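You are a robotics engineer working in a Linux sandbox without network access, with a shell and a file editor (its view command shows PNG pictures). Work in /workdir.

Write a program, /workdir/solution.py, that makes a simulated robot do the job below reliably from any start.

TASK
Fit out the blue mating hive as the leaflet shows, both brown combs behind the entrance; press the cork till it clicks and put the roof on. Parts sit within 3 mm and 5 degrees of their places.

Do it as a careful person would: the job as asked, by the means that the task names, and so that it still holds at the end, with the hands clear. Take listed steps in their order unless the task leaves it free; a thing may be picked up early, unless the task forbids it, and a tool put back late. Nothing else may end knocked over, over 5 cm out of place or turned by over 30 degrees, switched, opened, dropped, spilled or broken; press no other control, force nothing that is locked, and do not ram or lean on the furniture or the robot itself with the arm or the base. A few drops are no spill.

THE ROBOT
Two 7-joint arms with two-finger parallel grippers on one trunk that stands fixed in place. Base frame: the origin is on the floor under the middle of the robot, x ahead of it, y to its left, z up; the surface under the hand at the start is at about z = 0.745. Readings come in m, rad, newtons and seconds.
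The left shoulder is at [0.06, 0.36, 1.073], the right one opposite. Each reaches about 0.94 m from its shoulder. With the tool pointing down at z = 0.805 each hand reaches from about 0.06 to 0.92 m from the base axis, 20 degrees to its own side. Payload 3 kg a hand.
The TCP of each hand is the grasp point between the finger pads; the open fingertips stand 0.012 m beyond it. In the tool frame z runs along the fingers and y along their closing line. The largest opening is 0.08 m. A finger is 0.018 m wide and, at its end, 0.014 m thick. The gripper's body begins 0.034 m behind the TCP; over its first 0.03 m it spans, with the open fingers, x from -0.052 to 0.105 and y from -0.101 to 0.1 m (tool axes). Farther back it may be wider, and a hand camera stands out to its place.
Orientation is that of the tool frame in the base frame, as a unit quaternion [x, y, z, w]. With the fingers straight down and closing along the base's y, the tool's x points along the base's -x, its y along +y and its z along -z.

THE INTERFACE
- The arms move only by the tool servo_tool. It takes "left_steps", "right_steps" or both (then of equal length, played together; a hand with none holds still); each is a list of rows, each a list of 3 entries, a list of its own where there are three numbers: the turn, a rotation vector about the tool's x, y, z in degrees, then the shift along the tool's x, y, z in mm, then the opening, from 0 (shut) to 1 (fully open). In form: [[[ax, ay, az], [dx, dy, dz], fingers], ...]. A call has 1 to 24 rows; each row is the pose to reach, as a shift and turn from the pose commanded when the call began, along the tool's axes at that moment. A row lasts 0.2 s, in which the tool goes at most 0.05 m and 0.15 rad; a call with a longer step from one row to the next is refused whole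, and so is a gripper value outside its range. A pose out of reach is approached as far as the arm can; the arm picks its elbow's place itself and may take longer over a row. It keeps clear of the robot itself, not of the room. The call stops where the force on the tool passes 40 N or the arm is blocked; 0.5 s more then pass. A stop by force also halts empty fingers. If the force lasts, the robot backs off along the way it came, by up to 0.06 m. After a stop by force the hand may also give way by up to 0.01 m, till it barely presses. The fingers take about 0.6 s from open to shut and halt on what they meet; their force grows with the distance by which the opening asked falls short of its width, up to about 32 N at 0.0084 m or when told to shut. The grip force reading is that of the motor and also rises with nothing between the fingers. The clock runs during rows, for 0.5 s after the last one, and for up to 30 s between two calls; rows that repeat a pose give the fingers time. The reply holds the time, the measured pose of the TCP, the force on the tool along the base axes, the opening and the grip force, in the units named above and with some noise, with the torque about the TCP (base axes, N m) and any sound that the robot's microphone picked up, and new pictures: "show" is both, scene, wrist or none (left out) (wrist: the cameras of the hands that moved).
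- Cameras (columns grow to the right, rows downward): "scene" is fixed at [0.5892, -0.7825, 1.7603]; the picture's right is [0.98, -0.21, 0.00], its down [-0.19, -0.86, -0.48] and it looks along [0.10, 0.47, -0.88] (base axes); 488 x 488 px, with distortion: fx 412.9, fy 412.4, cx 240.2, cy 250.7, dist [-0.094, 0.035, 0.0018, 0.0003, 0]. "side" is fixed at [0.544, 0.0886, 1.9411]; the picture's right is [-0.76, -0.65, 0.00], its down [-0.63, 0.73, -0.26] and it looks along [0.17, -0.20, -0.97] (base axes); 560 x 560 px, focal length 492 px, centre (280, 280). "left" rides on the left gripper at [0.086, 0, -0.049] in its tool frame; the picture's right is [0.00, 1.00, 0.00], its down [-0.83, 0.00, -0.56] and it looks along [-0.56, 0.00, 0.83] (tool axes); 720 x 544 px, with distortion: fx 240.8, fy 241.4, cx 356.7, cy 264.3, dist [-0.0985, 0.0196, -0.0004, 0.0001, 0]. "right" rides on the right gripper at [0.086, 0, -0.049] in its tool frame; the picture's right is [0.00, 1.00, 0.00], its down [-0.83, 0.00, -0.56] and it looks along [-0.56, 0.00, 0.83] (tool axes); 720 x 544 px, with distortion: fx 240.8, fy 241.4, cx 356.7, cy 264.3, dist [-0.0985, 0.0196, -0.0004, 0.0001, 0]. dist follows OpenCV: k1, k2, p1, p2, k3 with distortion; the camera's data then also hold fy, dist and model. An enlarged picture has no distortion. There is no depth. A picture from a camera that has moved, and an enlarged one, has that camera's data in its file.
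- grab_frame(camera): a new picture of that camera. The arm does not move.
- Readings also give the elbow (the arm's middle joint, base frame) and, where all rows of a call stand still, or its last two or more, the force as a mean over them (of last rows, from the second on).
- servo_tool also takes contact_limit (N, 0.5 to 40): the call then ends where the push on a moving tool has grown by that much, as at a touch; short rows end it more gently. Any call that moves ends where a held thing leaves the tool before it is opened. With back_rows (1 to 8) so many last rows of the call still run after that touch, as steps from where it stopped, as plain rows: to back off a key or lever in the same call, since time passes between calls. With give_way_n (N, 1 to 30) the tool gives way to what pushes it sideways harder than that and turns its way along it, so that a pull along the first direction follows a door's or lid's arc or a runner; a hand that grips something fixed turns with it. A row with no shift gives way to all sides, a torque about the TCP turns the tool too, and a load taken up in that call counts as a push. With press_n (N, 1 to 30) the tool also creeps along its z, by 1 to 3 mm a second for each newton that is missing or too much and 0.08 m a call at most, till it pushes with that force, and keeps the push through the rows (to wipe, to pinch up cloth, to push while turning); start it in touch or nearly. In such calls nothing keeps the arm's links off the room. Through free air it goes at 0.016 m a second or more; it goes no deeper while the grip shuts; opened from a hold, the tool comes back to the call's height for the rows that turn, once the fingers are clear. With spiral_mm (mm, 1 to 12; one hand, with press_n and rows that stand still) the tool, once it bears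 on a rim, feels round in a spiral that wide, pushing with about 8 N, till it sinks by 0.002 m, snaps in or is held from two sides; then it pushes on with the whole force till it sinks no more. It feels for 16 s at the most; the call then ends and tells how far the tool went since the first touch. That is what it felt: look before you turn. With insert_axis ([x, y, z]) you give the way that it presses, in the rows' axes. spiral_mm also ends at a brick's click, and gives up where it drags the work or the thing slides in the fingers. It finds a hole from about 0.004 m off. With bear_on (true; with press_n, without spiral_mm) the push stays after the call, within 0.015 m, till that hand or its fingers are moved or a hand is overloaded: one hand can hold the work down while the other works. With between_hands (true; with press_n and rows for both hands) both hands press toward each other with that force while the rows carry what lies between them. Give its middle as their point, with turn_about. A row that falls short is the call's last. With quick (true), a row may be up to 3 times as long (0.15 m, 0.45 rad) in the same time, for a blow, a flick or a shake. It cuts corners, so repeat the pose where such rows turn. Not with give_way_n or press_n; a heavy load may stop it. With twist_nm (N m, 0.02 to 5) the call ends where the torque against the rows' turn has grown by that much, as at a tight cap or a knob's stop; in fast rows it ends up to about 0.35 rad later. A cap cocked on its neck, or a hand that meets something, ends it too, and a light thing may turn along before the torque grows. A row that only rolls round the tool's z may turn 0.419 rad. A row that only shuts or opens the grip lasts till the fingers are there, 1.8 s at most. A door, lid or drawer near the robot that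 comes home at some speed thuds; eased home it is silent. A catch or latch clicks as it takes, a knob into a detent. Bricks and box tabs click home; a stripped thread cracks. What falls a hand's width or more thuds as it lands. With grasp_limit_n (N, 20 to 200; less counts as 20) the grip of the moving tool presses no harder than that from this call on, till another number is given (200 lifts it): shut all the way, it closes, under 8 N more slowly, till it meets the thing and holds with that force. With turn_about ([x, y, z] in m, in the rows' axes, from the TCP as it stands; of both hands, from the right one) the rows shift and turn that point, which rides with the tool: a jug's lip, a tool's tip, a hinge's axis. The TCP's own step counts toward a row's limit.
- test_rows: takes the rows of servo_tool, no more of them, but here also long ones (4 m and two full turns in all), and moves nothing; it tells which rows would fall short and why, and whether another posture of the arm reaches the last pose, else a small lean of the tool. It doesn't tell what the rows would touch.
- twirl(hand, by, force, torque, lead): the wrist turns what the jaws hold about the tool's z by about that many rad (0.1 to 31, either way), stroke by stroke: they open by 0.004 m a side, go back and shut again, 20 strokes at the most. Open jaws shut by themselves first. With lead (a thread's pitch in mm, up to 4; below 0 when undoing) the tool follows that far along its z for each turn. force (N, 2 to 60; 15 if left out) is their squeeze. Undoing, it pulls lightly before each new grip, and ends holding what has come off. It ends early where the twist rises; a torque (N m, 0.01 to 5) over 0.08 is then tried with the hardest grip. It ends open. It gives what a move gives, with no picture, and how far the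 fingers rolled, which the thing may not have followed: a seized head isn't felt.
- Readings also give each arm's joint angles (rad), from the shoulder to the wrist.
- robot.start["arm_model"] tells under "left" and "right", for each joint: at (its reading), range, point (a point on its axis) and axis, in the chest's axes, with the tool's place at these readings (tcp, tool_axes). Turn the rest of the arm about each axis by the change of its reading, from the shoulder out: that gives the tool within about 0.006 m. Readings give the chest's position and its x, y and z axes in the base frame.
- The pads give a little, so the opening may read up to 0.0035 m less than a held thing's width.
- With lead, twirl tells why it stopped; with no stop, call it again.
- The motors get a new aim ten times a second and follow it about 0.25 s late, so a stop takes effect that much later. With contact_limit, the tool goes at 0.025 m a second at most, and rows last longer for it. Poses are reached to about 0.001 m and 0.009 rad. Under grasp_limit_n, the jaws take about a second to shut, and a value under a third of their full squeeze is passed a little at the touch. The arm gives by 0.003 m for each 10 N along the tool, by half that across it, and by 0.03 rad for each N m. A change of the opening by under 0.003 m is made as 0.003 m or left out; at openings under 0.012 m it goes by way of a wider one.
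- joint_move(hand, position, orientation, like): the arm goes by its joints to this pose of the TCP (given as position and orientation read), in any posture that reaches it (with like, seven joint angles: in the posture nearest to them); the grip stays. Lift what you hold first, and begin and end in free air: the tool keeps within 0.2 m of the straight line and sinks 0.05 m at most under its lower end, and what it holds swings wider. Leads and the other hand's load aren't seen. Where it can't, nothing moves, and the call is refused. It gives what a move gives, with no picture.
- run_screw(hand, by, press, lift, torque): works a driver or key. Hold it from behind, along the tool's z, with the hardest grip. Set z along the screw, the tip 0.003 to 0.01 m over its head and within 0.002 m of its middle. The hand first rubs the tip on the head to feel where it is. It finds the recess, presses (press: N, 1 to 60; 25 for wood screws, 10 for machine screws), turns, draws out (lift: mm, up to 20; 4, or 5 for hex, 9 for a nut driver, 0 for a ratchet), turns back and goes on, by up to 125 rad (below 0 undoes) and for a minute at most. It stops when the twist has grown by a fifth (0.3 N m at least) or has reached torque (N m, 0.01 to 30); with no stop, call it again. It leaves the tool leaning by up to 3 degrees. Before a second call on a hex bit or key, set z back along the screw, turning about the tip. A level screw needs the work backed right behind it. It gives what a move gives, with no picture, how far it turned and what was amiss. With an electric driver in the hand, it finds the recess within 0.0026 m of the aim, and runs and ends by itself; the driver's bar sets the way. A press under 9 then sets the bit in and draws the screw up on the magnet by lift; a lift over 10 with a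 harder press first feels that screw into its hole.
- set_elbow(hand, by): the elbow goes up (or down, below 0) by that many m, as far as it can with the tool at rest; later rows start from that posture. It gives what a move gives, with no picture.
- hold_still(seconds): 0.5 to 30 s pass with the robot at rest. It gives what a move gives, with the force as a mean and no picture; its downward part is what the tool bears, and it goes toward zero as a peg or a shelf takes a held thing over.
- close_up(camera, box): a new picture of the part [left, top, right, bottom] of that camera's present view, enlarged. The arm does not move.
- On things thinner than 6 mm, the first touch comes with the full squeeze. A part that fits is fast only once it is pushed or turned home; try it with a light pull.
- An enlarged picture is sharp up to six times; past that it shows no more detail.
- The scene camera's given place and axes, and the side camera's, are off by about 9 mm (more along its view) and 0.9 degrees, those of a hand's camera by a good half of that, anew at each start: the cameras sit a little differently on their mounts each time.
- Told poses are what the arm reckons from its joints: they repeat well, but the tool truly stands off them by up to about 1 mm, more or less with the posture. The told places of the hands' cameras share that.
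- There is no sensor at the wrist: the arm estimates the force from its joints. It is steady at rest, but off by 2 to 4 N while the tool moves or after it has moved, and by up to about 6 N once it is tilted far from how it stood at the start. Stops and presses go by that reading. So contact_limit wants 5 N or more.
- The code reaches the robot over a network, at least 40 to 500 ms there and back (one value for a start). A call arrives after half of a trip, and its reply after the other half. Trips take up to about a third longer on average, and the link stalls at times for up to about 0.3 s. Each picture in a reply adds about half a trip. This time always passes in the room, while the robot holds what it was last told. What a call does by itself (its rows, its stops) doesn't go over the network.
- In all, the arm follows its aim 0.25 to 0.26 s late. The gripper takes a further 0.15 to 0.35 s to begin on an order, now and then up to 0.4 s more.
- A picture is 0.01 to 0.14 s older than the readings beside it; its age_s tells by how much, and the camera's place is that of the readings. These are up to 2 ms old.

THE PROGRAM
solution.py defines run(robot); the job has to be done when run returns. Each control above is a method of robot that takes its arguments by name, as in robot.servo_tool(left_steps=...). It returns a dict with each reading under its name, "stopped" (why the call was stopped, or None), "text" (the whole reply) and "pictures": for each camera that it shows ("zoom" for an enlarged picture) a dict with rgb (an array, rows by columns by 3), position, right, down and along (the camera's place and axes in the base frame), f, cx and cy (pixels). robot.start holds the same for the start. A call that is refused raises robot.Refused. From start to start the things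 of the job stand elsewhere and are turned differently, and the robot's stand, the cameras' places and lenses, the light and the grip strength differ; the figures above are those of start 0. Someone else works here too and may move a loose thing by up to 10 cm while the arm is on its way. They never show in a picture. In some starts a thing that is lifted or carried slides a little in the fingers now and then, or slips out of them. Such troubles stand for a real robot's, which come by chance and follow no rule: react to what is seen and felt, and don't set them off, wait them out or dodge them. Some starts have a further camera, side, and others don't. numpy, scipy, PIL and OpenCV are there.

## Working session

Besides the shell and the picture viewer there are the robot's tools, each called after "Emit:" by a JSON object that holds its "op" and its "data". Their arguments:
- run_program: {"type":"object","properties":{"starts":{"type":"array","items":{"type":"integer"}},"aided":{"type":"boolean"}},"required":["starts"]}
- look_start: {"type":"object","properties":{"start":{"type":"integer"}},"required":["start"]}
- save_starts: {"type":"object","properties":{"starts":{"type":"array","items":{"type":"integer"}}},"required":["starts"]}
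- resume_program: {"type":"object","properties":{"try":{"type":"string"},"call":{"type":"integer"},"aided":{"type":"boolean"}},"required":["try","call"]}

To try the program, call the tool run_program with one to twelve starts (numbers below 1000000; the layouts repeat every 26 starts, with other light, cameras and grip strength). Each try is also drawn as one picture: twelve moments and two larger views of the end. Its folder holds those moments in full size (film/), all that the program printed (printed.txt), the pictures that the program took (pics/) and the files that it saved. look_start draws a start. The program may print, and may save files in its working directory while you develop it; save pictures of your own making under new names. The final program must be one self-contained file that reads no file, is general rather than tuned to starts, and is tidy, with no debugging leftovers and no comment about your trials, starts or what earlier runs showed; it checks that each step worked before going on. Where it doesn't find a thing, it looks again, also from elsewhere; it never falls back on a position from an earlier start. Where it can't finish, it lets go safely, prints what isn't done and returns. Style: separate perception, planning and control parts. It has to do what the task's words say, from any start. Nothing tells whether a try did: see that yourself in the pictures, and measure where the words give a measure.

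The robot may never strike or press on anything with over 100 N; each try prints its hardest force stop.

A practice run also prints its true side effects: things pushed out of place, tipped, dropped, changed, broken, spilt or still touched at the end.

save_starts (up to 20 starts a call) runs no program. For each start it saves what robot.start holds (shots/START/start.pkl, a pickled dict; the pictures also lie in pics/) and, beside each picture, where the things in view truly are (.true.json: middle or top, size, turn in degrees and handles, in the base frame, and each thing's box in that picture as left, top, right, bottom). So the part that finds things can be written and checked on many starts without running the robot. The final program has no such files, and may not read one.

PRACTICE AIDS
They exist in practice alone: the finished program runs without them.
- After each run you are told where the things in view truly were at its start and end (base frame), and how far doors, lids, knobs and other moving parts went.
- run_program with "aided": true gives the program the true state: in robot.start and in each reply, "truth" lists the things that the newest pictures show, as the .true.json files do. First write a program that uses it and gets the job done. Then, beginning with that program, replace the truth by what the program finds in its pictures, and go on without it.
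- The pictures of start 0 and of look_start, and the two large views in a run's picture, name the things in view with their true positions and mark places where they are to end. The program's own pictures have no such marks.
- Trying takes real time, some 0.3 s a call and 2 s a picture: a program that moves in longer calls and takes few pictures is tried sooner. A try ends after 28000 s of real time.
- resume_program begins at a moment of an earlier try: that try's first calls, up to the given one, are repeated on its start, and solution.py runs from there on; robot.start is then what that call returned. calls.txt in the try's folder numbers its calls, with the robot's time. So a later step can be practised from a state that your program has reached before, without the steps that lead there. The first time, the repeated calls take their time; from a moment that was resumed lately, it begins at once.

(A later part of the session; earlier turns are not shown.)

```bash
cd /workdir; cat src/c_fitting.py src/d_finding.py
```

```text
# ======================================================================================
# Perception, part 1: colours, camera views and fitting solids to the edges in pictures
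# ======================================================================================

LONG_EDGE = 40      # pixels past which more of the same straight edge tells little more


def ramp(value, start, end):
    return np.clip((value - start) / (end - start), 0, 1)


def likeness(material, rgb):
    """How much (0 to 1) each pixel looks like the material."""
    colour = COLOURS[material]
    hsv = cv2.cvtColor(np.asarray(rgb, np.float32).reshape(-1, 1, 3), cv2.COLOR_RGB2HSV).reshape(rgb.shape)
    off = np.abs((hsv[..., 0] - colour.hue + 180) % 360 - 180)
    return (ramp(off, colour.spread * 1.3, colour.spread * 0.8) * ramp(hsv[..., 1], *colour.saturation)
            * ramp(hsv[..., 2], *colour.brightness))


class Mount:
    """How a camera truly sits, against its told place: a shift and a turn in its own axes."""

    def __init__(self, shift_doubt, turn_doubt):
        self.error = np.zeros(6)
        self.doubt = np.r_[shift_doubt, [turn_doubt] * 3]

    @property
    def correction(self):
        return pose(rot(self.error[3:]), self.error[:3])


class View:
    """A picture with its camera, and the robot's own parts that may stand in it."""

    def __init__(self, picture, mount):
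        self.rgb = np.asarray(picture["rgb"])[..., :3]
        left, _, right = np.linalg.svd(np.column_stack([picture[axis] for axis in ("right", "down", "along")]))
        self.told = pose(left @ right, picture["position"])
        self.focal = float(picture["f"])
        self.centre = np.array([picture["cx"], picture["cy"]], float)
        self.size = np.array(self.rgb.shape[1::-1])
        if picture.get("dist") is not None:
            lens = np.array([[self.focal, 0, self.centre[0] - 0.5],
                             [0, picture.get("fy", self.focal), self.centre[1] - 0.5], [0, 0, 1]])
            plain = lens.copy()
            plain[1, 1] = self.focal
            self.rgb = cv2.undistort(self.rgb, lens, np.asarray(picture["dist"], float), None, plain)
        self.smooth = cv2.GaussianBlur(self.rgb.astype(np.float32), (0, 0), 0.8)
        self.mount, self.robot_parts = mount, []

    def slopes(self):
        """The brightness slopes (to the right, downward) in each pixel's most telling colour, evened for noise."""
        root = np.sqrt(self.smooth + 20)
        both = np.stack([cv2.Sobel(root, cv2.CV_32F, *order) * 3 for order in ((1, 0), (0, 1))], axis=-1)
        return np.take_along_axis(both, (both ** 2).sum(3).argmax(2)[..., None, None], 2)[:, :, 0]

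    def grain(self):
        """The slope that noise and wood grain alone make in this picture."""
        return float(np.percentile(np.linalg.norm(self.slopes[::3, ::3], axis=2), 35))

    def edges(self):
        """The pixels that lie on edges, a step along the edge from each, and how plain they are."""
        whole = (self.slopes * 10).astype(np.int16)
        least = 15 + 15 * self.grain
        rows, columns = np.nonzero(cv2.Canny(whole[..., 0].copy(), whole[..., 1].copy(), least, least, L2gradient=True))
        slopes = self.slopes[rows, columns]
        plainness = ramp(np.linalg.norm(slopes, axis=1), 1.5 + 1.5 * self.grain, 10 + 3 * self.grain)
        return np.column_stack([columns, rows]) + 0.5, unit(slopes[:, ::-1] * (-1, 1)), plainness

    @property
    def camera(self):
        return self.told @ self.mount.correction

    def project(self, points):
        local = apply(inverse(self.camera), points)
        return self.focal * local[..., :2] / np.maximum(local[..., 2:], 1e-3) + self.centre

    def rays(self, pixels):
        flat = (np.asarray(pixels, float) - self.centre) / self.focal
        return unit(np.concatenate([flat, np.ones(flat.shape[:-1] + (1,))], axis=-1)) @ self.camera[:3, :3].T

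    def on_level(self, pixels, height):
        rays, origin = self.rays(pixels), self.camera[:3, 3]
        return origin + rays * (height - origin[2]) / np.minimum(rays[..., 2:], -1e-3)

    def hits(self, pixels, body, others):
        """What these pixels should show, as cast gives it; the body has the index 0."""
        around = [other for other in (*others, *self.robot_parts) if other.name != body.name]
        return cast(self.camera[:3, 3], self.rays(pixels), [body, *around])

    def inside(self, pixels, margin=0):
        return np.all((pixels > margin) & (pixels < self.size - margin), axis=-1)

    def sample(self, image, pixels):
        grid = (pixels.reshape(-1, 1, 2) - 0.5).astype(np.float32)
        values = [cv2.remap(image, part, None, cv2.INTER_LINEAR, borderMode=cv2.BORDER_REPLICATE)
                  for part in np.array_split(grid, len(grid) // 30000 + 1)]
        return np.concatenate(values).reshape(pixels.shape[:-1] + image.shape[2:])

    def covered(self, bodies, counts):
        """The pixels on and just around those pieces of the bodies that count."""
        mask = np.zeros(self.size[::-1], np.uint8)
        for body in bodies:
            for piece in body.solid.pieces:
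                points = apply(body.pose, piece.points)
                if counts(piece, points):
                    pixels = np.clip(self.project(points), -3000, 3000).astype(np.int32)
                    cv2.fillConvexPoly(mask, cv2.convexHull(pixels), 1)
        return cv2.dilate(mask, np.ones((7, 7))) > 0

    def pixel_size(self, point):
        return max(apply(inverse(self.camera), point)[2], 0.02) / self.focal


@dataclass
class Outline:
    """Points on those edges of a body that a view should show."""
    local: np.ndarray        # in the body's frame
    normal: np.ndarray       # across the edge, in the picture
    materials: np.ndarray    # on the edge's two sides
    worth: np.ndarray        # pixels of edge that each point stands for; fewer on long edges and faint ones

    def select(self, chosen):
        return Outline(*(values[chosen] for values in vars(self).values()))


def outline(body, view, others, count=350):
    solid, eye = body.solid, view.camera[:3, 3]
    ends = solid.points[solid.edge_ends]
    facing = np.einsum("esk,ek->es", solid.edge_normals, apply(inverse(body.pose), eye) - ends.mean(1)) > 0
    gentle = (solid.edge_normals[:, 0] * solid.edge_normals[:, 1]).sum(1) > 0.9
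    ahead = (apply(inverse(view.camera) @ body.pose, ends)[..., 2] > 0.01).all(1)
    edges = np.flatnonzero(np.where(gentle, facing[:, 0] != facing[:, 1], facing.any(1)) & ahead)
    tips = view.project(apply(body.pose, ends[edges]))
    lengths = np.minimum(np.linalg.norm(tips[:, 1] - tips[:, 0], axis=1), 3000)
    counts = np.where(lengths < 3, 0, np.ceil(lengths / max(4.0, lengths.sum() / (3 * count)))).astype(int)
    which = np.repeat(np.arange(len(edges)), counts)
    share = (np.arange(len(which)) - np.repeat(np.cumsum(counts) - counts, counts) + 0.5) / counts[which]
    edge = edges[which]
    local = ends[edge, 0] + share[:, None] * (ends[edge, 1] - ends[edge, 0])
    normal = unit(tips[which, 1] - tips[which, 0]) @ np.array([[0.0, 1], [-1, 0]])
    points = apply(body.pose, local)
    pixels = view.project(points)
    seen = view.inside(pixels, 4)
    local, normal, which, points, pixels = (x[seen] for x in (local, normal, which, points, pixels))

    sides = np.concatenate([pixels - 0.3 * normal, pixels + 0.3 * normal])
    hits = view.hits(sides, body, others)
    length, face, material, owner = (x.reshape(2, len(pixels), *x.shape[1:]).swapaxes(0, 1) for x in hits)
    behind = np.minimum(length, 9.0) - np.linalg.norm(points - eye, axis=1)[:, None]
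    slack = 0.6 * MM + 2 * view.pixel_size(body.middle)
    own, unhidden = owner == 0, behind > -slack
    visible = own.any(1) & unhidden.any(1) & (own | unhidden).all(1)
    real = ((material[:, 0] != material[:, 1]) | ((face[:, 0] * face[:, 1]).sum(1) < 0.9)
            | (behind.max(1) > 2 * slack))
    clear = (material != "robot").all(1)
    shown = visible & real & clear
    worth = lengths[which] / counts[which]
    worth /= 1 + np.bincount(which, worth * shown)[which] / LONG_EDGE
    return Outline(local, normal, material, worth * np.where(material[:, 0] == material[:, 1], 0.4, 1)).select(shown)


def find_edges(view, pixels, shape, reach):
    """Search across each expected edge; gives how far off (px) the likeliest edge lies, and how plain it is."""
    steps = np.arange(-int(reach) - 4, int(reach) + 5)
    along = shape.normal @ np.array([[0.0, 1], [-1, 0]])
    grid = pixels[:, None] + steps[:, None] * shape.normal[:, None]
    profile = sum(view.sample(view.smooth, grid + side * along[:, None]) for side in (-1.5, 0, 1.5)) / 3
    slope = np.linalg.norm(profile[:, 2:] - profile[:, :-2], axis=2) / 2
    contrast = slope / np.sqrt(profile[:, 1:-1].max(2) + 20) * 12
    peak = (slope[:, 2:-2] >= slope[:, 1:-3]) & (slope[:, 2:-2] > slope[:, 3:-1])
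    strength = np.where(peak & view.inside(grid[:, 3:-3], 2), contrast[:, 2:-2], 0)
    plainness = ramp(strength, 0.5 + 1.2 * view.grain, 3 + 2.5 * view.grain)
    for material in COLOURS.keys() & set(shape.materials.ravel()):
        rows = np.flatnonzero((shape.materials == material).any(1))
        like, expected = likeness(material, profile[rows]), shape.materials[rows] == material
        before, after = np.maximum(like[:, :-6], like[:, 1:-5]), np.maximum(like[:, 5:-1], like[:, 6:])
        for side, seen in enumerate((before, after)):
            plainness[rows] *= np.where(expected[:, side, None], 0.1 + 0.9 * ramp(seen, 0, 0.5),
                                        1 - 0.7 * ramp(seen, 0.5, 1) * COLOURS[material].stands_out)
    score = plainness * np.minimum(strength, 25) ** 0.4 * np.exp(-0.5 * (steps[3:-3] / (0.7 * reach)) ** 2)
    rows, best = np.arange(len(pixels)), score.argmax(1)
    left, middle, right = (slope[rows, best + k] for k in (1, 2, 3))
    fraction = np.clip(0.5 * (left - right) / np.minimum(left - 2 * middle + right, -1e-6), -0.5, 0.5)
    return steps[best + 3] + fraction, plainness[rows, best]


@dataclass
class Estimate:
    """A body being fitted: the pose expected of it and how far it may stand off that (shift, turn)."""
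    body: Body
    doubt: np.ndarray
    axes: np.ndarray = field(default_factory=lambda: np.eye(3))
    pivot: np.ndarray = None        # the body's point that the shift refers to; its middle if none is given
    expected_worth: float = 0.0     # of its edges in the views
    found_worth: float = 0.0
    spread: np.ndarray = None

    def __post_init__(self):
        self.expected = self.body.pose.copy()
        self.body = self.body.at(self.body.pose.copy())
        self.pivot = self.body.solid.centre if self.pivot is None else self.pivot

    @property
    def centre(self):
        return apply(self.body.pose, self.pivot)

    @property
    def support(self):
        """How well the views bear it out, from 0 to 1."""
        return self.found_worth / (self.expected_worth + 10)


def doubt(xy_mm, z_mm, tilt_deg, yaw_deg):
    return np.array([xy_mm * MM, xy_mm * MM, z_mm * MM, tilt_deg * DEG, tilt_deg * DEG, yaw_deg * DEG])


def edge_equations(view, estimate, shape, targets):
    """Residuals (px) of outline points against found edges, with derivatives by body pose and camera mount."""
    camera, points = view.camera, apply(estimate.body.pose, shape.local)
    local = apply(inverse(camera), points)
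    residual = ((view.project(points) - targets) * shape.normal).sum(1)
    flat = local[:, :2] / local[:, 2:]
    by_local = np.column_stack([shape.normal, -(shape.normal * flat).sum(1)]) * view.focal / local[:, 2:]
    by_point = by_local @ camera[:3, :3].T
    by_body = np.hstack([by_point, np.cross(points - estimate.centre, by_point)])
    return residual, by_body, -np.hstack([by_local, np.cross(local, by_local)])


def fit(estimates, views, others=(), reaches_mm=(4, 2, 1, 0.6), mounts=(), count=350):
    """Move the bodies (and the given camera mounts) till their edges lie on those in the views."""
    size = 6 * (len(estimates) + len(mounts))
    for reach_mm in reaches_mm:
        matches = []
        for index, estimate in enumerate(estimates):
            body = estimate.body
            for view in views:
                shape = outline(body, view, others, count)
                if len(shape.local):
                    reach = float(np.clip(reach_mm * MM / view.pixel_size(body.middle), 2.5, 60))
                    pixels = view.project(apply(body.pose, shape.local))
                    offset, weight = find_edges(view, pixels, shape, reach)
                    matches.append((index, view, shape, pixels + offset[:, None] * shape.normal, weight, reach))
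        for tolerance in (0.6, 0.4, 0.3, 0.25):
            normal, gradient = np.zeros((size, size)), np.zeros(size)
            for index, view, shape, targets, weight, reach in matches:
                residual, by_body, by_mount = edge_equations(view, estimates[index], shape, targets)
                jacobian = np.zeros((len(residual), size))
                jacobian[:, 6 * index:6 * index + 6] = by_body
                if view.mount in mounts:
                    at = 6 * (len(estimates) + list(mounts).index(view.mount))
                    jacobian[:, at:at + 6] = by_mount
                scale = max(tolerance * reach, 0.8)
                weights = weight * shape.worth / (1 + (residual / scale) ** 2) ** 2 / (2.5 * scale) ** 2
                normal += jacobian.T @ (jacobian * weights[:, None])
                gradient += jacobian.T @ (residual * weights)
            for index, estimate in enumerate(estimates):
                block, axes = slice(6 * index, 6 * index + 6), np.kron(np.eye(2), estimate.axes)
                stiffness = axes @ np.diag(estimate.doubt ** -2.0) @ axes.T
                off = np.r_[estimate.centre - apply(estimate.expected, estimate.pivot),
                            rotvec(estimate.body.pose[:3, :3] @ estimate.expected[:3, :3].T)]
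                normal[block, block] += stiffness
                gradient[block] += stiffness @ off
            for index, mount in enumerate(mounts, len(estimates)):
                block = slice(6 * index, 6 * index + 6)
                normal[block, block] += np.diag(mount.doubt ** -2.0)
                gradient[block] += mount.error / mount.doubt ** 2
            step = -np.linalg.solve(normal, gradient).reshape(-1, 6)
            for estimate, change in zip(estimates, step):
                centre = estimate.centre
                estimate.body.pose = pose(rot(change[3:]), centre + change[:3]) @ shift(*-centre) @ estimate.body.pose
            for mount, change in zip(mounts, step[len(estimates):]):
                mount.error = mount.error + change
    for estimate, spread in zip(estimates, np.sqrt(np.diag(np.linalg.inv(normal))).reshape(-1, 6)):
        estimate.expected_worth, estimate.found_worth, estimate.spread = 0.0, 0.0, spread
    for index, view, shape, targets, weight, _ in matches:
        estimate = estimates[index]
        residual = edge_equations(view, estimate, shape, targets)[0]
        close = np.abs(residual) < max(1.3, 0.55 * MM / view.pixel_size(estimate.body.middle))
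        estimate.expected_worth += shape.worth.sum()
        estimate.found_worth += (shape.worth * weight)[close].sum()
# ======================================================================================
# Perception, part 2: guessing where a thing is, and picking the guess that fits
# ======================================================================================

WORK_AREA = np.array([[0.42, -0.9], [1.1, 0.55]])
DIRECTIONS = 12


def set_down(solid, at, level):
    return moved(at, EZ * (level - apply(at, solid.points)[:, 2].min()))


@functools.lru_cache(maxsize=None)
def level_edges(solid, up):
    """For a solid lying with this direction up: its pose, points on the rims of its top faces, their directions."""
    lying = set_down(solid, pose(align(up, EZ)), 0)
    normals = solid.edge_normals @ lying[:3, :3].T
    rims = (normals[..., 2].max(1) > 0.999) & (normals[..., 2].min(1) < 0.99)
    ends, outward = apply(lying, solid.points[solid.edge_ends[rims]]), unit(normals[rims].sum(1) * (1, 1, 0))
    lengths = np.linalg.norm(ends[:, 1] - ends[:, 0], axis=1)
    along = (np.arange(140) + 0.5) / 140 * lengths.sum()
    edge = np.searchsorted(np.cumsum(lengths), along)
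    share = (np.cumsum(lengths)[edge] - along) / lengths[edge]
    points, outward = ends[edge, 0] + share[:, None] * (ends[edge, 1] - ends[edge, 0]), outward[edge]
    beside = points + 0.3 * MM * np.array([EZ - outward, outward + 0.03 * EZ])
    bare = (solid.gaps(apply(inverse(lying), beside), MM) > 0).all(0)
    return lying, points[bare], np.arctan2(outward[bare, 0], -outward[bare, 1])


def edge_evidence(view, hidden, level, corner, shape, step):
    """A plan of the edges in a view, one layer for each direction, as if they all lay at this level."""
    pixels, tangents, plainness = view.edges
    points = view.on_level(pixels, level)
    way = view.on_level(pixels + tangents, level) - points
    layers = np.arctan2(way[:, 1], way[:, 0]) / np.pi * DIRECTIONS
    cells = np.rint((points[:, :2] - corner) / step).astype(int)
    inside = np.all((cells >= 0) & (cells < shape), axis=1) & ~hidden[tuple(pixels.astype(int).T[::-1])]
    evidence = np.zeros((DIRECTIONS, *shape), np.float32)
    for rounded in (np.floor, np.ceil):
        index = (rounded(layers[inside]).astype(int) % DIRECTIONS, *cells[inside].T)
        np.maximum.at(evidence, index, plainness[inside])
    wide = np.array([cv2.blur(cv2.dilate(layer, np.ones((3, 3))), (3, 3)) for layer in evidence])
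    return wide - 0.8 * np.array([cv2.blur(layer, (11, 11)) for layer in wide])


def scan(kind, up, view, others, base, count):
    """Poses on a level base at which the rims of the thing's top faces lie on edges of the picture."""
    lying, points, angles = level_edges(kind.solid, tuple(up))
    radius = np.linalg.norm(points[:, :2], axis=1).max()
    step = float(np.clip(radius / 22, 1.5 * MM, 4 * MM))
    seen = view.on_level(np.array(list(itertools.product(*zip((0, 0), view.size)))), base)[:, :2]
    low, high = np.clip(seen.min(0), *WORK_AREA), np.clip(seen.max(0), *WORK_AREA)
    rim, shape = int(radius / step) + 2, ((high - low) / step).astype(int) + 1
    levels = np.round(points[:, 2] / step) * step
    hidden = view.covered(others, lambda _, corners: corners[:, 2].max() > base + levels.max())
    evidence = {level: edge_evidence(view, hidden, base + level, low - rim * step, shape + 2 * rim, step)
                for level in set(levels)}
    spins = kind.spins if abs(up[2]) > 0.9 else 1
    yaws = np.arange(0, 2 * np.pi / spins, 1.5 * step / radius) if spins < ROUND else [0.0]
    scores = np.zeros((len(yaws), *shape), np.float32)
    for score, yaw in zip(scores, yaws):
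        cells = np.rint(points @ rot(EZ, yaw).T / step).astype(int) + rim
        layers = np.rint((angles + yaw) / np.pi * DIRECTIONS).astype(int) % DIRECTIONS
        for (x, y, _), layer, level in zip(cells, layers, levels):
            score += evidence[level][layer, x:x + shape[0], y:y + shape[1]]
    peaks = np.argwhere(scores == ndimage.maximum_filter(scores, 7, mode=("wrap", "nearest", "nearest")))
    peaks = peaks[np.argsort(-scores[tuple(peaks.T)])[:count]]
    return [upright(*(low + step * np.array([x, y])), base, yaws[k]) @ lying for k, x, y in peaks]


@dataclass
class Blob:
    """A patch of a thing's colour in a view."""
    view: View
    rim: np.ndarray

    def spot(self, height=TABLE + 30 * MM):
        return self.view.on_level((self.rim.min(0) + self.rim.max(0)) / 2, height)

    def tangent_planes(self):
        """Planes through the camera that touch the patch all round: outward normals and offsets."""
        angles = np.arange(16) * np.pi / 8
        ways = np.column_stack([np.cos(angles), np.sin(angles)])
        extents = ((self.rim - self.view.centre) @ ways.T).max(0) + 0.5
        normals = unit(np.column_stack([ways, -extents / self.view.focal])) @ self.view.camera[:3, :3].T
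        return normals, normals @ self.view.camera[:3, 3]


@functools.lru_cache(maxsize=None)
def coloured_points(kind):
    return np.vstack([piece.points for piece in kind.solid.pieces if piece.material == kind.colour])


def blobs(kind, view, others, strictness):
    """The patches of the thing's colour that are about its size and aren't known things."""
    explained = view.covered(others, lambda piece, _: piece.material == kind.colour)
    mask = ((likeness(kind.colour, view.smooth) > strictness) & ~explained).astype(np.uint8)
    for operation, size in ((cv2.MORPH_CLOSE, 3), (cv2.MORPH_OPEN, 5)):
        mask = cv2.morphologyEx(mask, operation, np.ones((size, size)))
    across = 2 * np.linalg.norm(coloured_points(kind) - coloured_points(kind).mean(0), axis=1).max()
    found = []
    for contour in cv2.findContours(mask, cv2.RETR_EXTERNAL, cv2.CHAIN_APPROX_SIMPLE)[0]:
        blob = Blob(view, contour[:, 0] + 0.5)
        spot = blob.spot()
        size = np.sqrt(cv2.contourArea(contour)) * view.pixel_size(spot) / across
        if 0.2 < size < 1.4 and np.all((spot[:2] > WORK_AREA[0]) & (spot[:2] < WORK_AREA[1])):
            found.append((abs(np.log(size / 0.6)), blob))
    return [blob for _, blob in sorted(found, key=lambda pair: pair[0])]


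@functools.lru_cache(maxsize=None)
def orientations(spins):
    """Rotations about 20 degrees apart that cover all the ways in which a thing can lie."""
    ups = [rot(EZ, azimuth) @ rot(EY, polar) @ EZ for polar in np.arange(9) * np.pi / 8
           for azimuth in np.arange(0, 2 * np.pi / spins - 1e-6, np.pi / 2 / max(round(4 * np.sin(polar)), 1e-6))]
    return np.array([rot(EZ, yaw) @ align(up, EZ) for up in ups for yaw in np.arange(18) * np.pi / 9])


def poses_from_blobs(kind, patches, count):
    """Poses at which the thing's coloured part fills the same patch in all these views."""
    normals, offsets = (np.concatenate(part) for part in zip(*(patch.tangent_planes() for patch in patches)))
    turns = orientations(kind.spins)
    room = offsets - (coloured_points(kind) @ turns.transpose(0, 2, 1) @ normals.T).max(1)
    lowest = (turns[:, 2] @ kind.solid.points.T).min(1)
    normals, room = np.vstack([normals, EZ]), np.column_stack([room, TABLE + BOARD / 2 - lowest])
    weights, scale = np.ones_like(room), 0.04 * kind.solid.radius + 0.5 * MM
    for _ in range(4):
        weights[:, -1] = 0.1
        weighted = normals.T * weights[:, None]
        places = np.linalg.solve(weighted @ normals, weighted @ room[..., None])[..., 0]
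        beyond = (places @ normals.T - room) / scale
        weights = 1 / (1 + np.where(beyond > 0, beyond, beyond / 2) ** 2)
    costs = np.log1p(beyond ** 2).sum(1) + np.maximum(TABLE - places[:, 2] - lowest, 0) / (2 * MM)
    return [pose(turns[k], places[k]) for k in np.argsort(costs)[:count]]


def colour_guesses(kind, views, others):
    """A list of guesses for each patch of the thing's colour."""
    for strictness in (0.85, 0.5) if kind.colour else ():
        found = [blobs(kind, view, others, strictness) for view in views]
        for blob in interleaved(found)[:3]:
            def gap(other):
                return min(norm(blob.spot(z) - other.spot(z)) for z in TABLE + np.arange(0, 0.13, 0.01))
            nearest = [min(in_view, key=gap) for in_view in found if in_view]
            yield poses_from_blobs(kind, [other for other in nearest if gap(other) < kind.solid.radius], 10)


def edge_guesses(kind, views, others):
    """A list of guesses for each view and each way in which the thing may lie flat."""
    base, count = (TABLE, 10) if kind.on_table else (TABLE + BOARD, 5 if kind.lid else 3)
    for view, up in itertools.product(views, kind.flats):
        turns = (0, np.pi) if kind.spins == 1 else (0,)
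        yield [found @ pose(rot(up, turn)) for found in scan(kind, up, view, others, base, count) for turn in turns]


def interleaved(lists):
    return [item for rank in itertools.zip_longest(*lists) for item in rank if item is not None]


def offset_of(name, at, goal):
    """How far a thing stands off a pose: the way of its middle, and the angle."""
    kind = KINDS[name]
    way = norm(apply(at, kind.solid.centre) - apply(goal, kind.solid.centre))
    if kind.spins == ROUND:
        return way, tilt_of(inverse(at) @ goal)
    return way, min(angle_between(at, twin) for twin in twins_of(name, goal))


def alike(name, first, second, way=5 * MM, angle=12 * DEG):
    return all(np.less(offset_of(name, first, second), (way, angle)))


def clearance(body, others):
    """The least gap between a body and the table or these others; below zero where it sinks into them."""
    points = apply(body.pose, body.solid.skin(body.solid.radius / 8))
    gaps = [other.solid.gaps(apply(inverse(other.pose), points), 30 * MM).min() for other in others
            if other.name != body.name]
    return min([points[:, 2].min() - TABLE, *gaps])


def best_fit(name, guesses, views, others, leeway, resting=False):
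    """Of these guesses, the one that fits the views best (and, if so asked, rests on something), or None."""
    def merit(estimate):
        gap = clearance(estimate.body, others) if resting else 0
        unrest = max(max(-gap, gap - BOARD * KINDS[name].lid) - 2.5 * MM, 0)
        return estimate.found_worth * estimate.support ** 3 * np.exp(-unrest / (4 * MM))

    taken = [other.pose for other in others if other.solid is KINDS[name].solid and other.name != name]
    estimates = [Estimate(body_of(name, guess), leeway) for guess in guesses]
    widest = float(np.clip(KINDS[name].solid.radius / MM / 8, 4, 12))
    for most, reaches, count in ((30, (widest, 0.6 * widest, 2), 80), (6, (0.6 * widest, 3, 1.5, 0.8), 150),
                                 (2, (3, 1.5, 0.8, 0.6), 300)):
        chosen = []
        for estimate in estimates:
            if len(chosen) < most and not any(alike(name, estimate.body.pose, e.body.pose) for e in chosen):
                chosen.append(estimate)
        for estimate in chosen:
            fit([estimate], views, others, reaches, count=count)
        free = [e for e in chosen if not any(alike(name, e.body.pose, other, 12 * MM, 0.5) for other in taken)]
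        estimates = sorted(free, key=merit, reverse=True)
    return estimates[0] if estimates else None


def tumbled(name, at):
    """The poses that a boxy thing could be mistaken for: quarter turns about its middle."""
    solid = KINDS[name].solid
    size = solid.high - solid.low
    return [at @ pose(turn, solid.centre) @ shift(*-solid.centre) for turn in Rotation.create_group("O").as_matrix()
            if np.abs(np.abs(turn) @ size - size).max() < 13 * MM]


def recognise(name, views, others, hints=()):
    """The best fit of a thing anywhere in these views, or None."""
    kind = KINDS[name]
    leeway = doubt(20, 0.2, 0.1, 10) if kind.on_table else doubt(20, 10, 15, 15)
    guesses = interleaved([hints, *edge_guesses(kind, views, others), *colour_guesses(kind, views, others)])
    best = best_fit(name, guesses, views, others, leeway, resting=not kind.on_table)
    if best and kind.colour:
        best = best_fit(name, [best.body.pose, *tumbled(name, best.body.pose)], views, others, leeway, resting=True)
    return best
```

```bash
cd /workdir; cat src/e_world.py src/f_kinematics.py src/g1_room.py
```

```text
# ======================================================================================
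# Perception, part 3: keeping track of the things
# ======================================================================================

CLEAR_LEVEL = TABLE + 0.135     # nothing loose on the table comes near this height
FAIR_SUPPORT, GOOD_SUPPORT = 0.38, 0.62


class World:
    """What is known to stand on the table."""

    def __init__(self):
        self.bodies = {}
        self.bases = {}         # for each part that sits in another: that one
        self.unsure = set()     # things that may no longer be where they were seen

    def __getitem__(self, name):
        return self.bodies[name]

    def riders(self, name):
        return [part for rider, base in self.bases.items() if base == name for part in (rider, *self.riders(rider))]

    def root(self, name):
        return self.root(self.bases[name]) if name in self.bases else name

    def without(self, *names):
        return [body for name, body in self.bodies.items() if name not in names]

    def put(self, name, at):
        """Note a thing's pose; what sits in it goes along."""
        if name in self.bodies:
            change = at @ inverse(self[name].pose)
            for rider in self.riders(name):
                self.bodies[rider] = body_of(rider, change @ self[rider].pose)
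        self.bodies[name] = body_of(name, at)

    def copy(self):
        twin = World()
        twin.bodies, twin.bases = dict(self.bodies), dict(self.bases)
        return twin

    def take(self, name):
        self.bases.pop(name, None)
        return self.bodies.pop(name)

    def goal(self, where):
        return self[where.base].pose @ where.seat if where.base else where.seat

    def stands(self, name):
        return STANDS.get(KINDS[name], []) if "frame board" in self.bodies else []

    @property
    def ceiling(self):
        """The height above which the way is free."""
        return max([CLEAR_LEVEL, *(body.corners[:, 2].max() + 15 * MM for body in self.bodies.values())])


def leeway_of(name):
    """How far a thing may stand off the pose noted for it, in a close look."""
    return doubt(4, 1, 0.3, 3) if KINDS[name].on_table else doubt(4, 2, 3, 4)


def locate(world, name, views):
    """Look for a thing in its stands, then anywhere in the views; notes it and gives its support."""
    others, stands = world.without(name, *world.riders(name)), [world.goal(stand) for stand in world.stands(name)]
    best = best_fit(name, stands, views, others, doubt(3, 1.5, 3, 3))
    if not best or best.support < GOOD_SUPPORT:
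        found = recognise(name, views, others, [world[name].pose] if name in world.bodies else [])
        if not best or best.support < FAIR_SUPPORT or (found and found.support > best.support + 0.1 and not alike(
                name, found.body.pose, best.body.pose, 10 * MM, 30 * DEG)):
            best = found
    if not best or best.support < KINDS[name].least_support:
        return 0.0
    world.put(name, best.body.pose)
    world.bases.pop(name, None)
    if any(alike(name, best.body.pose, stand, 8 * MM) for stand in stands):
        world.bases[name] = "frame board"
    return best.support


def follow(world, name, views):
    """Whether a thing still stands where it was noted; if so, its pose is made more exact."""
    at = world[name].pose
    expected = upright(*at[:2, 3], TABLE, yaw_of(at)) if KINDS[name].on_table else at
    near = Estimate(body_of(name, expected), leeway_of(name))
    fit([near], views, world.without(name), (6, 4, 2, 1, 0.6, 0.5))
    if near.support < GOOD_SUPPORT and world.root(name) in (name, "frame board"):
        far = recognise(name, views, world.without(name, *world.riders(name)))
        if far and far.support > near.support + 0.1 and not alike(name, far.body.pose, near.body.pose, 8 * MM):
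            world.put(name, far.body.pose)
            return False
    if near.support >= FAIR_SUPPORT:
        world.put(name, near.body.pose)
    return near.support >= FAIR_SUPPORT


def follow_base(world, name, views):
    """Like follow, for a thing that others go into and that may itself sit, with some play, in the hive."""
    root = world.root(name)
    if not follow(world, root, views):
        return False
    if name != root:
        estimate = Estimate(world[name], doubt(1, 0.05, 0.05, 0.7))
        fit([estimate], views, world.without(name), (2.5, 1.5, 1, 0.6, 0.5))
        if estimate.support >= FAIR_SUPPORT:
            world.put(name, estimate.body.pose)
    return True


def pin(view, body, others):
    """Move a view's camera a little, so that it agrees with a body's noted pose; tells whether it then does."""
    view.told, view.mount = view.camera, Mount([1.5 * MM] * 3, 0.25 * DEG)
    estimate = Estimate(body, doubt(0.02, 0.02, 0.01, 0.01))
    fit([estimate], [view], others, (5, 3, 2, 1, 0.7, 0.6), [view.mount])
    return estimate.support >= FAIR_SUPPORT


def fit_load(load, tool, views, others):
    """The pose of the part in the fingers, where it may have slid or swung about their closing line."""
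    leeway = np.array([2 * MM, 0.5 * MM, 2.5 * MM, 1 * DEG, 4 * DEG, 1 * DEG])
    in_hand, estimates = inverse(tool) @ load.pose, []
    for swing, slide in itertools.product((0, -8, 8, -18, 18, -30, 30), (0, 7)):
        guess = moved(tool @ pose(rot(EY, swing * DEG)) @ in_hand, -EZ * slide * MM)
        estimates.append(Estimate(load.at(guess), leeway, tool[:3, :3], inverse(in_hand)[:3, 3]))
        fit(estimates[-1:], views, others, (5, 3, 2, 1, 0.6, 0.4))
        if estimates[0].support > GOOD_SUPPORT:
            break
    best = max(estimates, key=lambda estimate: estimate.found_worth * estimate.support)
    return best if best.support > estimates[0].support + 0.1 else estimates[0]


def colour_share(body, views, others):
    """How much of a body's upturned, coloured surface has that colour in the views."""
    colour, values = KINDS[body.name].colour, []
    for view in views if colour else ():
        pixels = view.project(apply(body.pose, body.solid.skin(3 * MM)))
        _, normal, material, owner = view.hits(pixels, body, others)
        shown = view.inside(pixels) & (owner == 0) & (normal[:, 2] > 0.7) & (material == colour)
        values += list(likeness(colour, view.sample(view.smooth, pixels))[shown])
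    return sum(values) / (len(values) + 5)


def is_down(body, seat):
    """Whether a part has gone all the way down into a seat, whose walls then hold it in place."""
    level = abs((body.middle - body.at(seat).middle)[2]) < 2.2 * MM
    return level and alike(body.name, body.pose, seat, 6 * MM, 4 * DEG)


def fit_seated(world, name, where, views):
    """The pose of a part that was let go at a place: in its seat, unless it is plainly higher up or aslant."""
    seat, middle, others = world.goal(where), KINDS[name].solid.centre, world.without(name)
    seated = Estimate(body_of(name, seat), doubt(2, 0.1, 0.1, 2))
    fit([seated], views, others, (3, 2, 1, 0.6, 0.5))
    guesses = [moved(seat, EZ * height) for height in (0, 6 * MM, 13 * MM, where.entry)]
    guesses += [moved(seat, EZ * 6 * MM) @ pose(rot(axis, angle * DEG), middle) @ shift(*-middle)
                for axis in (EX, EY) for angle in (-14, 14)]
    caught = best_fit(name, guesses, views, others, doubt(4, 4, 6, 6))
    return caught if caught and caught.support > max(seated.support + 0.1, FAIR_SUPPORT) else seated
# ======================================================================================
# Planning, part 1: what the arms can reach, and paths for the tool
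# ======================================================================================

DOWN = np.diag([-1.0, 1, -1])
MOST_TWIST = 150 * DEG


def wrap(angle):
    return (angle + np.pi) % (2 * np.pi) - np.pi


def tool_pose(position, heading, direction=-EZ):
    """The tool pointing in a direction; at heading 0 and straight down, its camera looks ahead."""
    return pose(align(-EZ, direction) @ rot(EZ, heading) @ DOWN, position)


def heading_of(tools):
    return np.arctan2(-tools[..., 1, 0] - tools[..., 0, 1], tools[..., 1, 1] - tools[..., 0, 0])


def lean_of(tools):
    return np.arccos(np.clip(-tools[..., 2, 2], -1, 1))


def capped(vectors, longest):
    return vectors * np.minimum(1, longest / np.maximum(np.linalg.norm(vectors, axis=-1, keepdims=True), 1e-9))


class Chain:
    """The joints of one arm."""

    def __init__(self, start, side):
        model, chest = start["arm_model"][side], pose(np.array(start["chest axes"]).T, start["chest position"])
        self.points, self.axes = apply(chest, model["point"]), unit(np.array(model["axis"]) @ chest[:3, :3].T)
        self.tool = chest @ pose(Rotation.from_matrix(np.array(model["tool_axes"]).T).as_matrix(), model["tcp"])
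        self.at, limits = np.array(model["at"]), np.array(model["range"])
        self.low, self.high = limits[:, 0] + 0.1, limits[:, 1] - 0.1
        self.shoulder = self.points[0]
        self.middle_twist = (heading_of(self.tool) - self.bearing(self.tool[:3, 3])
                             + np.sign(self.axes[6, 2]) * (limits[6].mean() - self.at[6]))

    def bearing(self, points):
        return np.arctan2(points[..., 1] - self.shoulder[1], points[..., 0] - self.shoulder[0])

    def span(self, points):
        return np.linalg.norm((points - self.shoulder)[..., :2], axis=-1)

    def twist(self, tools):
        """How far the wrist's last joint stands off the middle of its range."""
        return wrap(heading_of(tools) - self.bearing(tools[..., :3, 3]) - self.middle_twist)

    def strain(self, tools):
        """A cost for tool poses that grows toward the ends of the arm's range, and is infinite well past them."""
        twist, stretch = np.abs(self.twist(tools)), self.span(tools[..., :3, 3] - 0.2 * tools[..., :3, 2])
        cost = (lean_of(tools) / (38 * DEG)) ** 2 + (twist / (130 * DEG)) ** 4 + 2 * ramp(stretch, 0.73, 0.8)
        return np.where((twist < MOST_TWIST) & (stretch < 0.8), cost, np.inf)

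    def forward(self, joints):
        """The tool's axes and place, and each joint's axis and point, for many postures."""
        turn, offset, axes, points = np.tile(np.eye(3), (len(joints), 1, 1)), np.zeros((len(joints), 3)), [], []
        for axis, point, change in zip(self.axes, self.points, (joints - self.at).T):
            axes.append(turn @ axis)
            points.append(turn @ point + offset)
            turn = turn @ Rotation.from_rotvec(change[:, None] * axis).as_matrix()
            offset = points[-1] - turn @ point
        return turn @ self.tool[:3, :3], turn @ self.tool[:3, 3] + offset, np.stack(axes, 1), np.stack(points, 1)

    def reaches(self, tools, spare=6 * MM):
        """Which of these tool poses the arm can take, with some reach to spare."""
        goals = tools[:, :3, 3] + spare * unit(tools[:, :3, 3] - 0.2 * tools[:, :3, 2] - self.shoulder)
        joints = np.tile(self.at, (len(tools), 1))
        joints[:, 0] += np.sign(self.axes[0, 2]) * (self.bearing(goals) - self.bearing(self.tool[:3, 3]))
        joints[:, 6] += np.sign(self.axes[6, 2]) * (self.twist(tools) - self.twist(self.tool))
        willing = np.array([1, 1, 0.4, 1, 1, 1, 1])
        for _ in range(30):
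            turn, place, axes, points = self.forward(np.clip(joints, self.low, self.high, out=joints))
            miss = goals - place
            slant = Rotation.from_matrix(tools[:, :3, :3] @ turn.transpose(0, 2, 1)).as_rotvec()
            jacobian = np.concatenate([np.cross(axes, place[:, None] - points), 0.3 * axes], axis=2) * willing[:, None]
            error = np.hstack([capped(miss, 0.06), 0.3 * capped(slant, 0.2)])
            pull = np.linalg.solve(jacobian.transpose(0, 2, 1) @ jacobian + 3e-4 * np.eye(6), error[..., None])
            joints += capped((jacobian @ pull)[..., 0] * willing, 0.5)
        close = (np.linalg.norm(miss, axis=1) < 1 * MM) & (np.linalg.norm(slant, axis=1) < 0.4 * DEG)
        return close & (np.abs(self.twist(tools)) < MOST_TWIST)

    def sweep(self, start, end, pivot=np.zeros(3)):
        """A way between two tool poses that turns within the wrist's range, the pivot going straight."""
        ends = np.array([start, end])
        first, last = self.twist(ends) + self.bearing(ends[:, :3, 3]) + self.middle_twist

        def at(share):
            direction = (1 - share) * start[:3, 2] + share * end[:3, 2]
            result = tool_pose((1 - share) * apply(start, pivot) + share * apply(end, pivot),
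                               first + share * (last - first), direction)
            return result @ shift(*-pivot)
        return at


def eased(way):
    """Rows along a way (a function from 0..1 to poses) that start and end gently."""
    samples = [way(share) for share in np.linspace(0, 1, 13)]
    strides = 12 * max(max(distance(a, b) / 0.046, angle_between(a, b) / 0.14) for a, b in zip(samples, samples[1:]))
    for count in itertools.count(1):
        speeds = np.minimum(np.minimum(np.arange(1, count + 1), np.arange(count, 0, -1)) / 3, 1)
        if speeds.sum() >= strides:
            return [way(share) for share in np.cumsum(speeds) / speeds.sum()]


def line(start, end):
    return eased(functools.partial(between, start, end))


def creep(start, end, stride):
    """Rows at an even pace."""
    count = int(np.ceil(max(distance(start, end) / stride, angle_between(start, end) / (1.5 * DEG), 1)))
    return [between(start, end, k / count) for k in range(1, count + 1)]
# ======================================================================================
# Planning, part 2: room to move and places to look from
# ======================================================================================


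class Relief:
    """The height of what stands on the table, on a millimetre grid."""
    CORNER, SIZE = np.array([0.3, -1.0]), np.array([900, 1800])

    def __init__(self, bodies):
        self.maps = {0: np.full(self.SIZE, TABLE, np.float32)}
        for body in bodies:
            for piece in body.solid.pieces:
                self.add(piece, body.pose)

    def cells(self, points):
        return np.clip(np.rint((points[..., :2] - self.CORNER) / MM).astype(int), 0, self.SIZE - 1)

    def add(self, piece, at):
        cells = self.cells(apply(at, piece.points))
        window = tuple(slice(low, high + 1) for low, high in zip(cells.min(0), cells.max(0)))
        grid = np.stack(np.mgrid[window], axis=-1) * MM + self.CORNER
        normals = piece.normals @ at[:3, :3].T
        under = normals[:, 2] < -1e-6
        levels = ((piece.offsets + normals @ at[:3, 3] - grid @ normals[:, :2].T)
                  / np.where(under, normals[:, 2], np.maximum(normals[:, 2], 1e-6)))
        top, bottom = levels[..., ~under].min(2), levels[..., under].max(2)
        self.maps[0][window] = np.maximum(self.maps[0][window], np.where(top >= bottom, top, 0))

    def under(self, points, margin_mm=0):
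        """The greatest height within a margin of each point."""
        if margin_mm not in self.maps:
            shape = cv2.MORPH_ELLIPSE if margin_mm < 10 else cv2.MORPH_RECT
            self.maps[margin_mm] = cv2.dilate(self.maps[0], cv2.getStructuringElement(shape, (2 * margin_mm + 1,) * 2))
        cells = self.cells(points)
        return self.maps[margin_mm][cells[..., 0], cells[..., 1]]

    def rise(self, frames, points, margin_mm):
        """How far each frame has to go up for its points to be clear."""
        placed = apply_all(frames, points)
        return (self.under(placed, margin_mm) - placed[..., 2]).max(1)

    def gripper_rise(self, tools, opening, margin_mm):
        fingers = self.rise(tools, finger_solid(round(opening / MM)).skin(3 * MM), margin_mm)
        return np.maximum(fingers, self.rise(tools, PALM.skin(11 * MM), margin_mm + 4) + 1 * MM) + margin_mm * MM / 2

    def hides(self, eyes, target):
        """From which of these points the target can't be seen."""
        sight = target + np.linspace(0.06, 1, 40)[:, None, None] * (eyes - target)
        return (self.under(sight) > sight[..., 2]).any(0)

    def room(self, points, height):
        """How far each point lies from anything that is higher than this."""
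        clear = (self.maps[0] <= TABLE + height).astype(np.uint8)
        cells = self.cells(points)
        return cv2.distanceTransform(clear, cv2.DIST_L2, 5)[cells[..., 0], cells[..., 1]] * MM


def table_spots(bodies, spacing):
    """Points of a grid that lie between these bodies, and so surely on the table."""
    hull = ConvexHull(np.vstack([body.corners[:, :2] for body in bodies]))
    grid = np.array(list(itertools.product(*map(np.arange, hull.min_bound, hull.max_bound, [spacing] * 2))))
    inside = grid[(grid @ hull.equations[:, :2].T + hull.equations[:, 2]).max(1) < -10 * MM]
    return np.column_stack([inside, np.full(len(inside), TABLE)])


def poses_at(turn, spots):
    poses = np.tile(turn, (len(spots), 1, 1))
    poses[:, :3, 3] += spots
    return poses


def remoteness(arms, points):
    """A cost for points that grows toward the end of these arms' reach."""
    return sum(ramp(arm.chain.span(points), 0.68, 0.88) for arm in arms)


def safe_level(arm, tools, ceiling):
    """The height that the TCP has to keep for the gripper, turned like these, and its load to pass over everything."""
    points = [PALM.points, finger_solid(round(max(arm.width, arm.opening) / MM)).points]
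    if arm.held:
        points.append(arm.held.corners)
    tools = np.array(tools)
    return ceiling + float((tools[:, 2, 3] - apply_all(tools, np.vstack(points))[..., 2].min(1)).max())


def at_least(tool, level):
    return moved(tool, EZ * max(level - tool[2, 3], 0))


def viewpoint(arm, target, heading, height, ceiling, relief=None):
    """A tool pose in reach from which the camera sees the target, as nearly as may be from that side and height."""
    tools, costs = [], []
    for turn, ahead, aside, scale in itertools.product(np.arange(-180, 180, 20) * DEG, (0.4, 0.15, 0.7),
                                                       (0, -0.45, 0.45, -0.9, 0.9), (1, 1.4, 1.9)):
        eye = target + rot(EZ, heading + turn) @ np.array([-ahead, aside, 1]) * height * scale
        tools.append(tool_pose(eye, heading + turn) @ shift(*-CAMERA_ON_TOOL[:3, 3]))
        costs.append(abs(turn) * 1.5 + abs(ahead - 0.4) * 2 + abs(aside) * 1.5 + (scale - 1) * 2)
    tools, costs = np.array(tools), np.array(costs)
    tools[:, 2, 3] = np.maximum(tools[:, 2, 3], safe_level(arm, tools[:1], ceiling))
    if relief:
        costs += 3 * relief.hides(apply_all(tools, CAMERA_ON_TOOL[None, :3, 3])[:, 0], target)
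    if arm.held:
        eye = CAMERA_ON_TOOL[:3, 3]
        sights = np.einsum("nij,ni->nj", tools[:, :3, :3], target - tools[:, :3, 3]) - eye
        costs += 5 * (cast(eye, unit(sights), [arm.held])[3] >= 0)
    costs[~np.isfinite(arm.chain.strain(tools)) | (tools[:, 0, 3] < 0.4)] = np.inf
    ranked = np.argsort(costs)[:min(np.isfinite(costs).sum(), 60)]
    return next(iter(tools[ranked[arm.chain.reaches(tools[ranked])]]), None) if len(ranked) else None


def watches(tool, target):
    """Whether the camera has this point well in view from a distance."""
    seen = apply(inverse(tool @ CAMERA_ON_TOOL), target)
    return 0.33 < seen[2] < 0.6 and abs(seen[0]) < 0.5 * seen[2] and -0.6 * seen[2] < seen[1] < 0.1 * seen[2]


def watching_pose(arm, target, facing, ceiling):
    """A pose on the arm's own side from which it sees the target from low down, best along the facing line."""
    tools, costs = [], []
    for azimuth, way in itertools.product(np.arange(60, 131, 10) * DEG, (0.35, 0.42)):
        heading = np.copysign(azimuth, arm.chain.shoulder[1]) + np.pi
        sight = rot(EZ, heading) @ EX
        tool = tool_pose(np.r_[(target - way * sight)[:2], 0], heading, sight - EZ)
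        tools.append(at_least(tool, safe_level(arm, [tool], ceiling + 50 * MM)))
        costs.append(abs(azimuth - 100 * DEG) + 5 * way - 2 * abs(sight @ facing))
    tools = np.array(tools)
    own_side = np.sign(arm.chain.shoulder[1]) * tools[:, 1, 3] > -0.15
    costs = np.where(arm.chain.reaches(tools) & own_side & (tools[:, 0, 3] > 0.45), costs, np.inf)
    return tools[costs.argmin()] if np.isfinite(costs.min()) else None


def in_the_way(other, start, goal):
    """Whether an idle arm stands near, or on the wrong side of, the working hand's way."""
    way = np.linspace(start[:3, 3], goal[:3, 3], 12) - other.aim[:3, 3]
    side = np.sign(other.chain.shoulder[1])
    return np.linalg.norm(way[:, :2], axis=1).min() < 0.26 or (side * way[:, 1]).max() > -0.15


def parking_pose(arm):
    return tool_pose(arm.chain.shoulder + (0.33, np.copysign(0.2, arm.chain.shoulder[1]), 0), 0)
```

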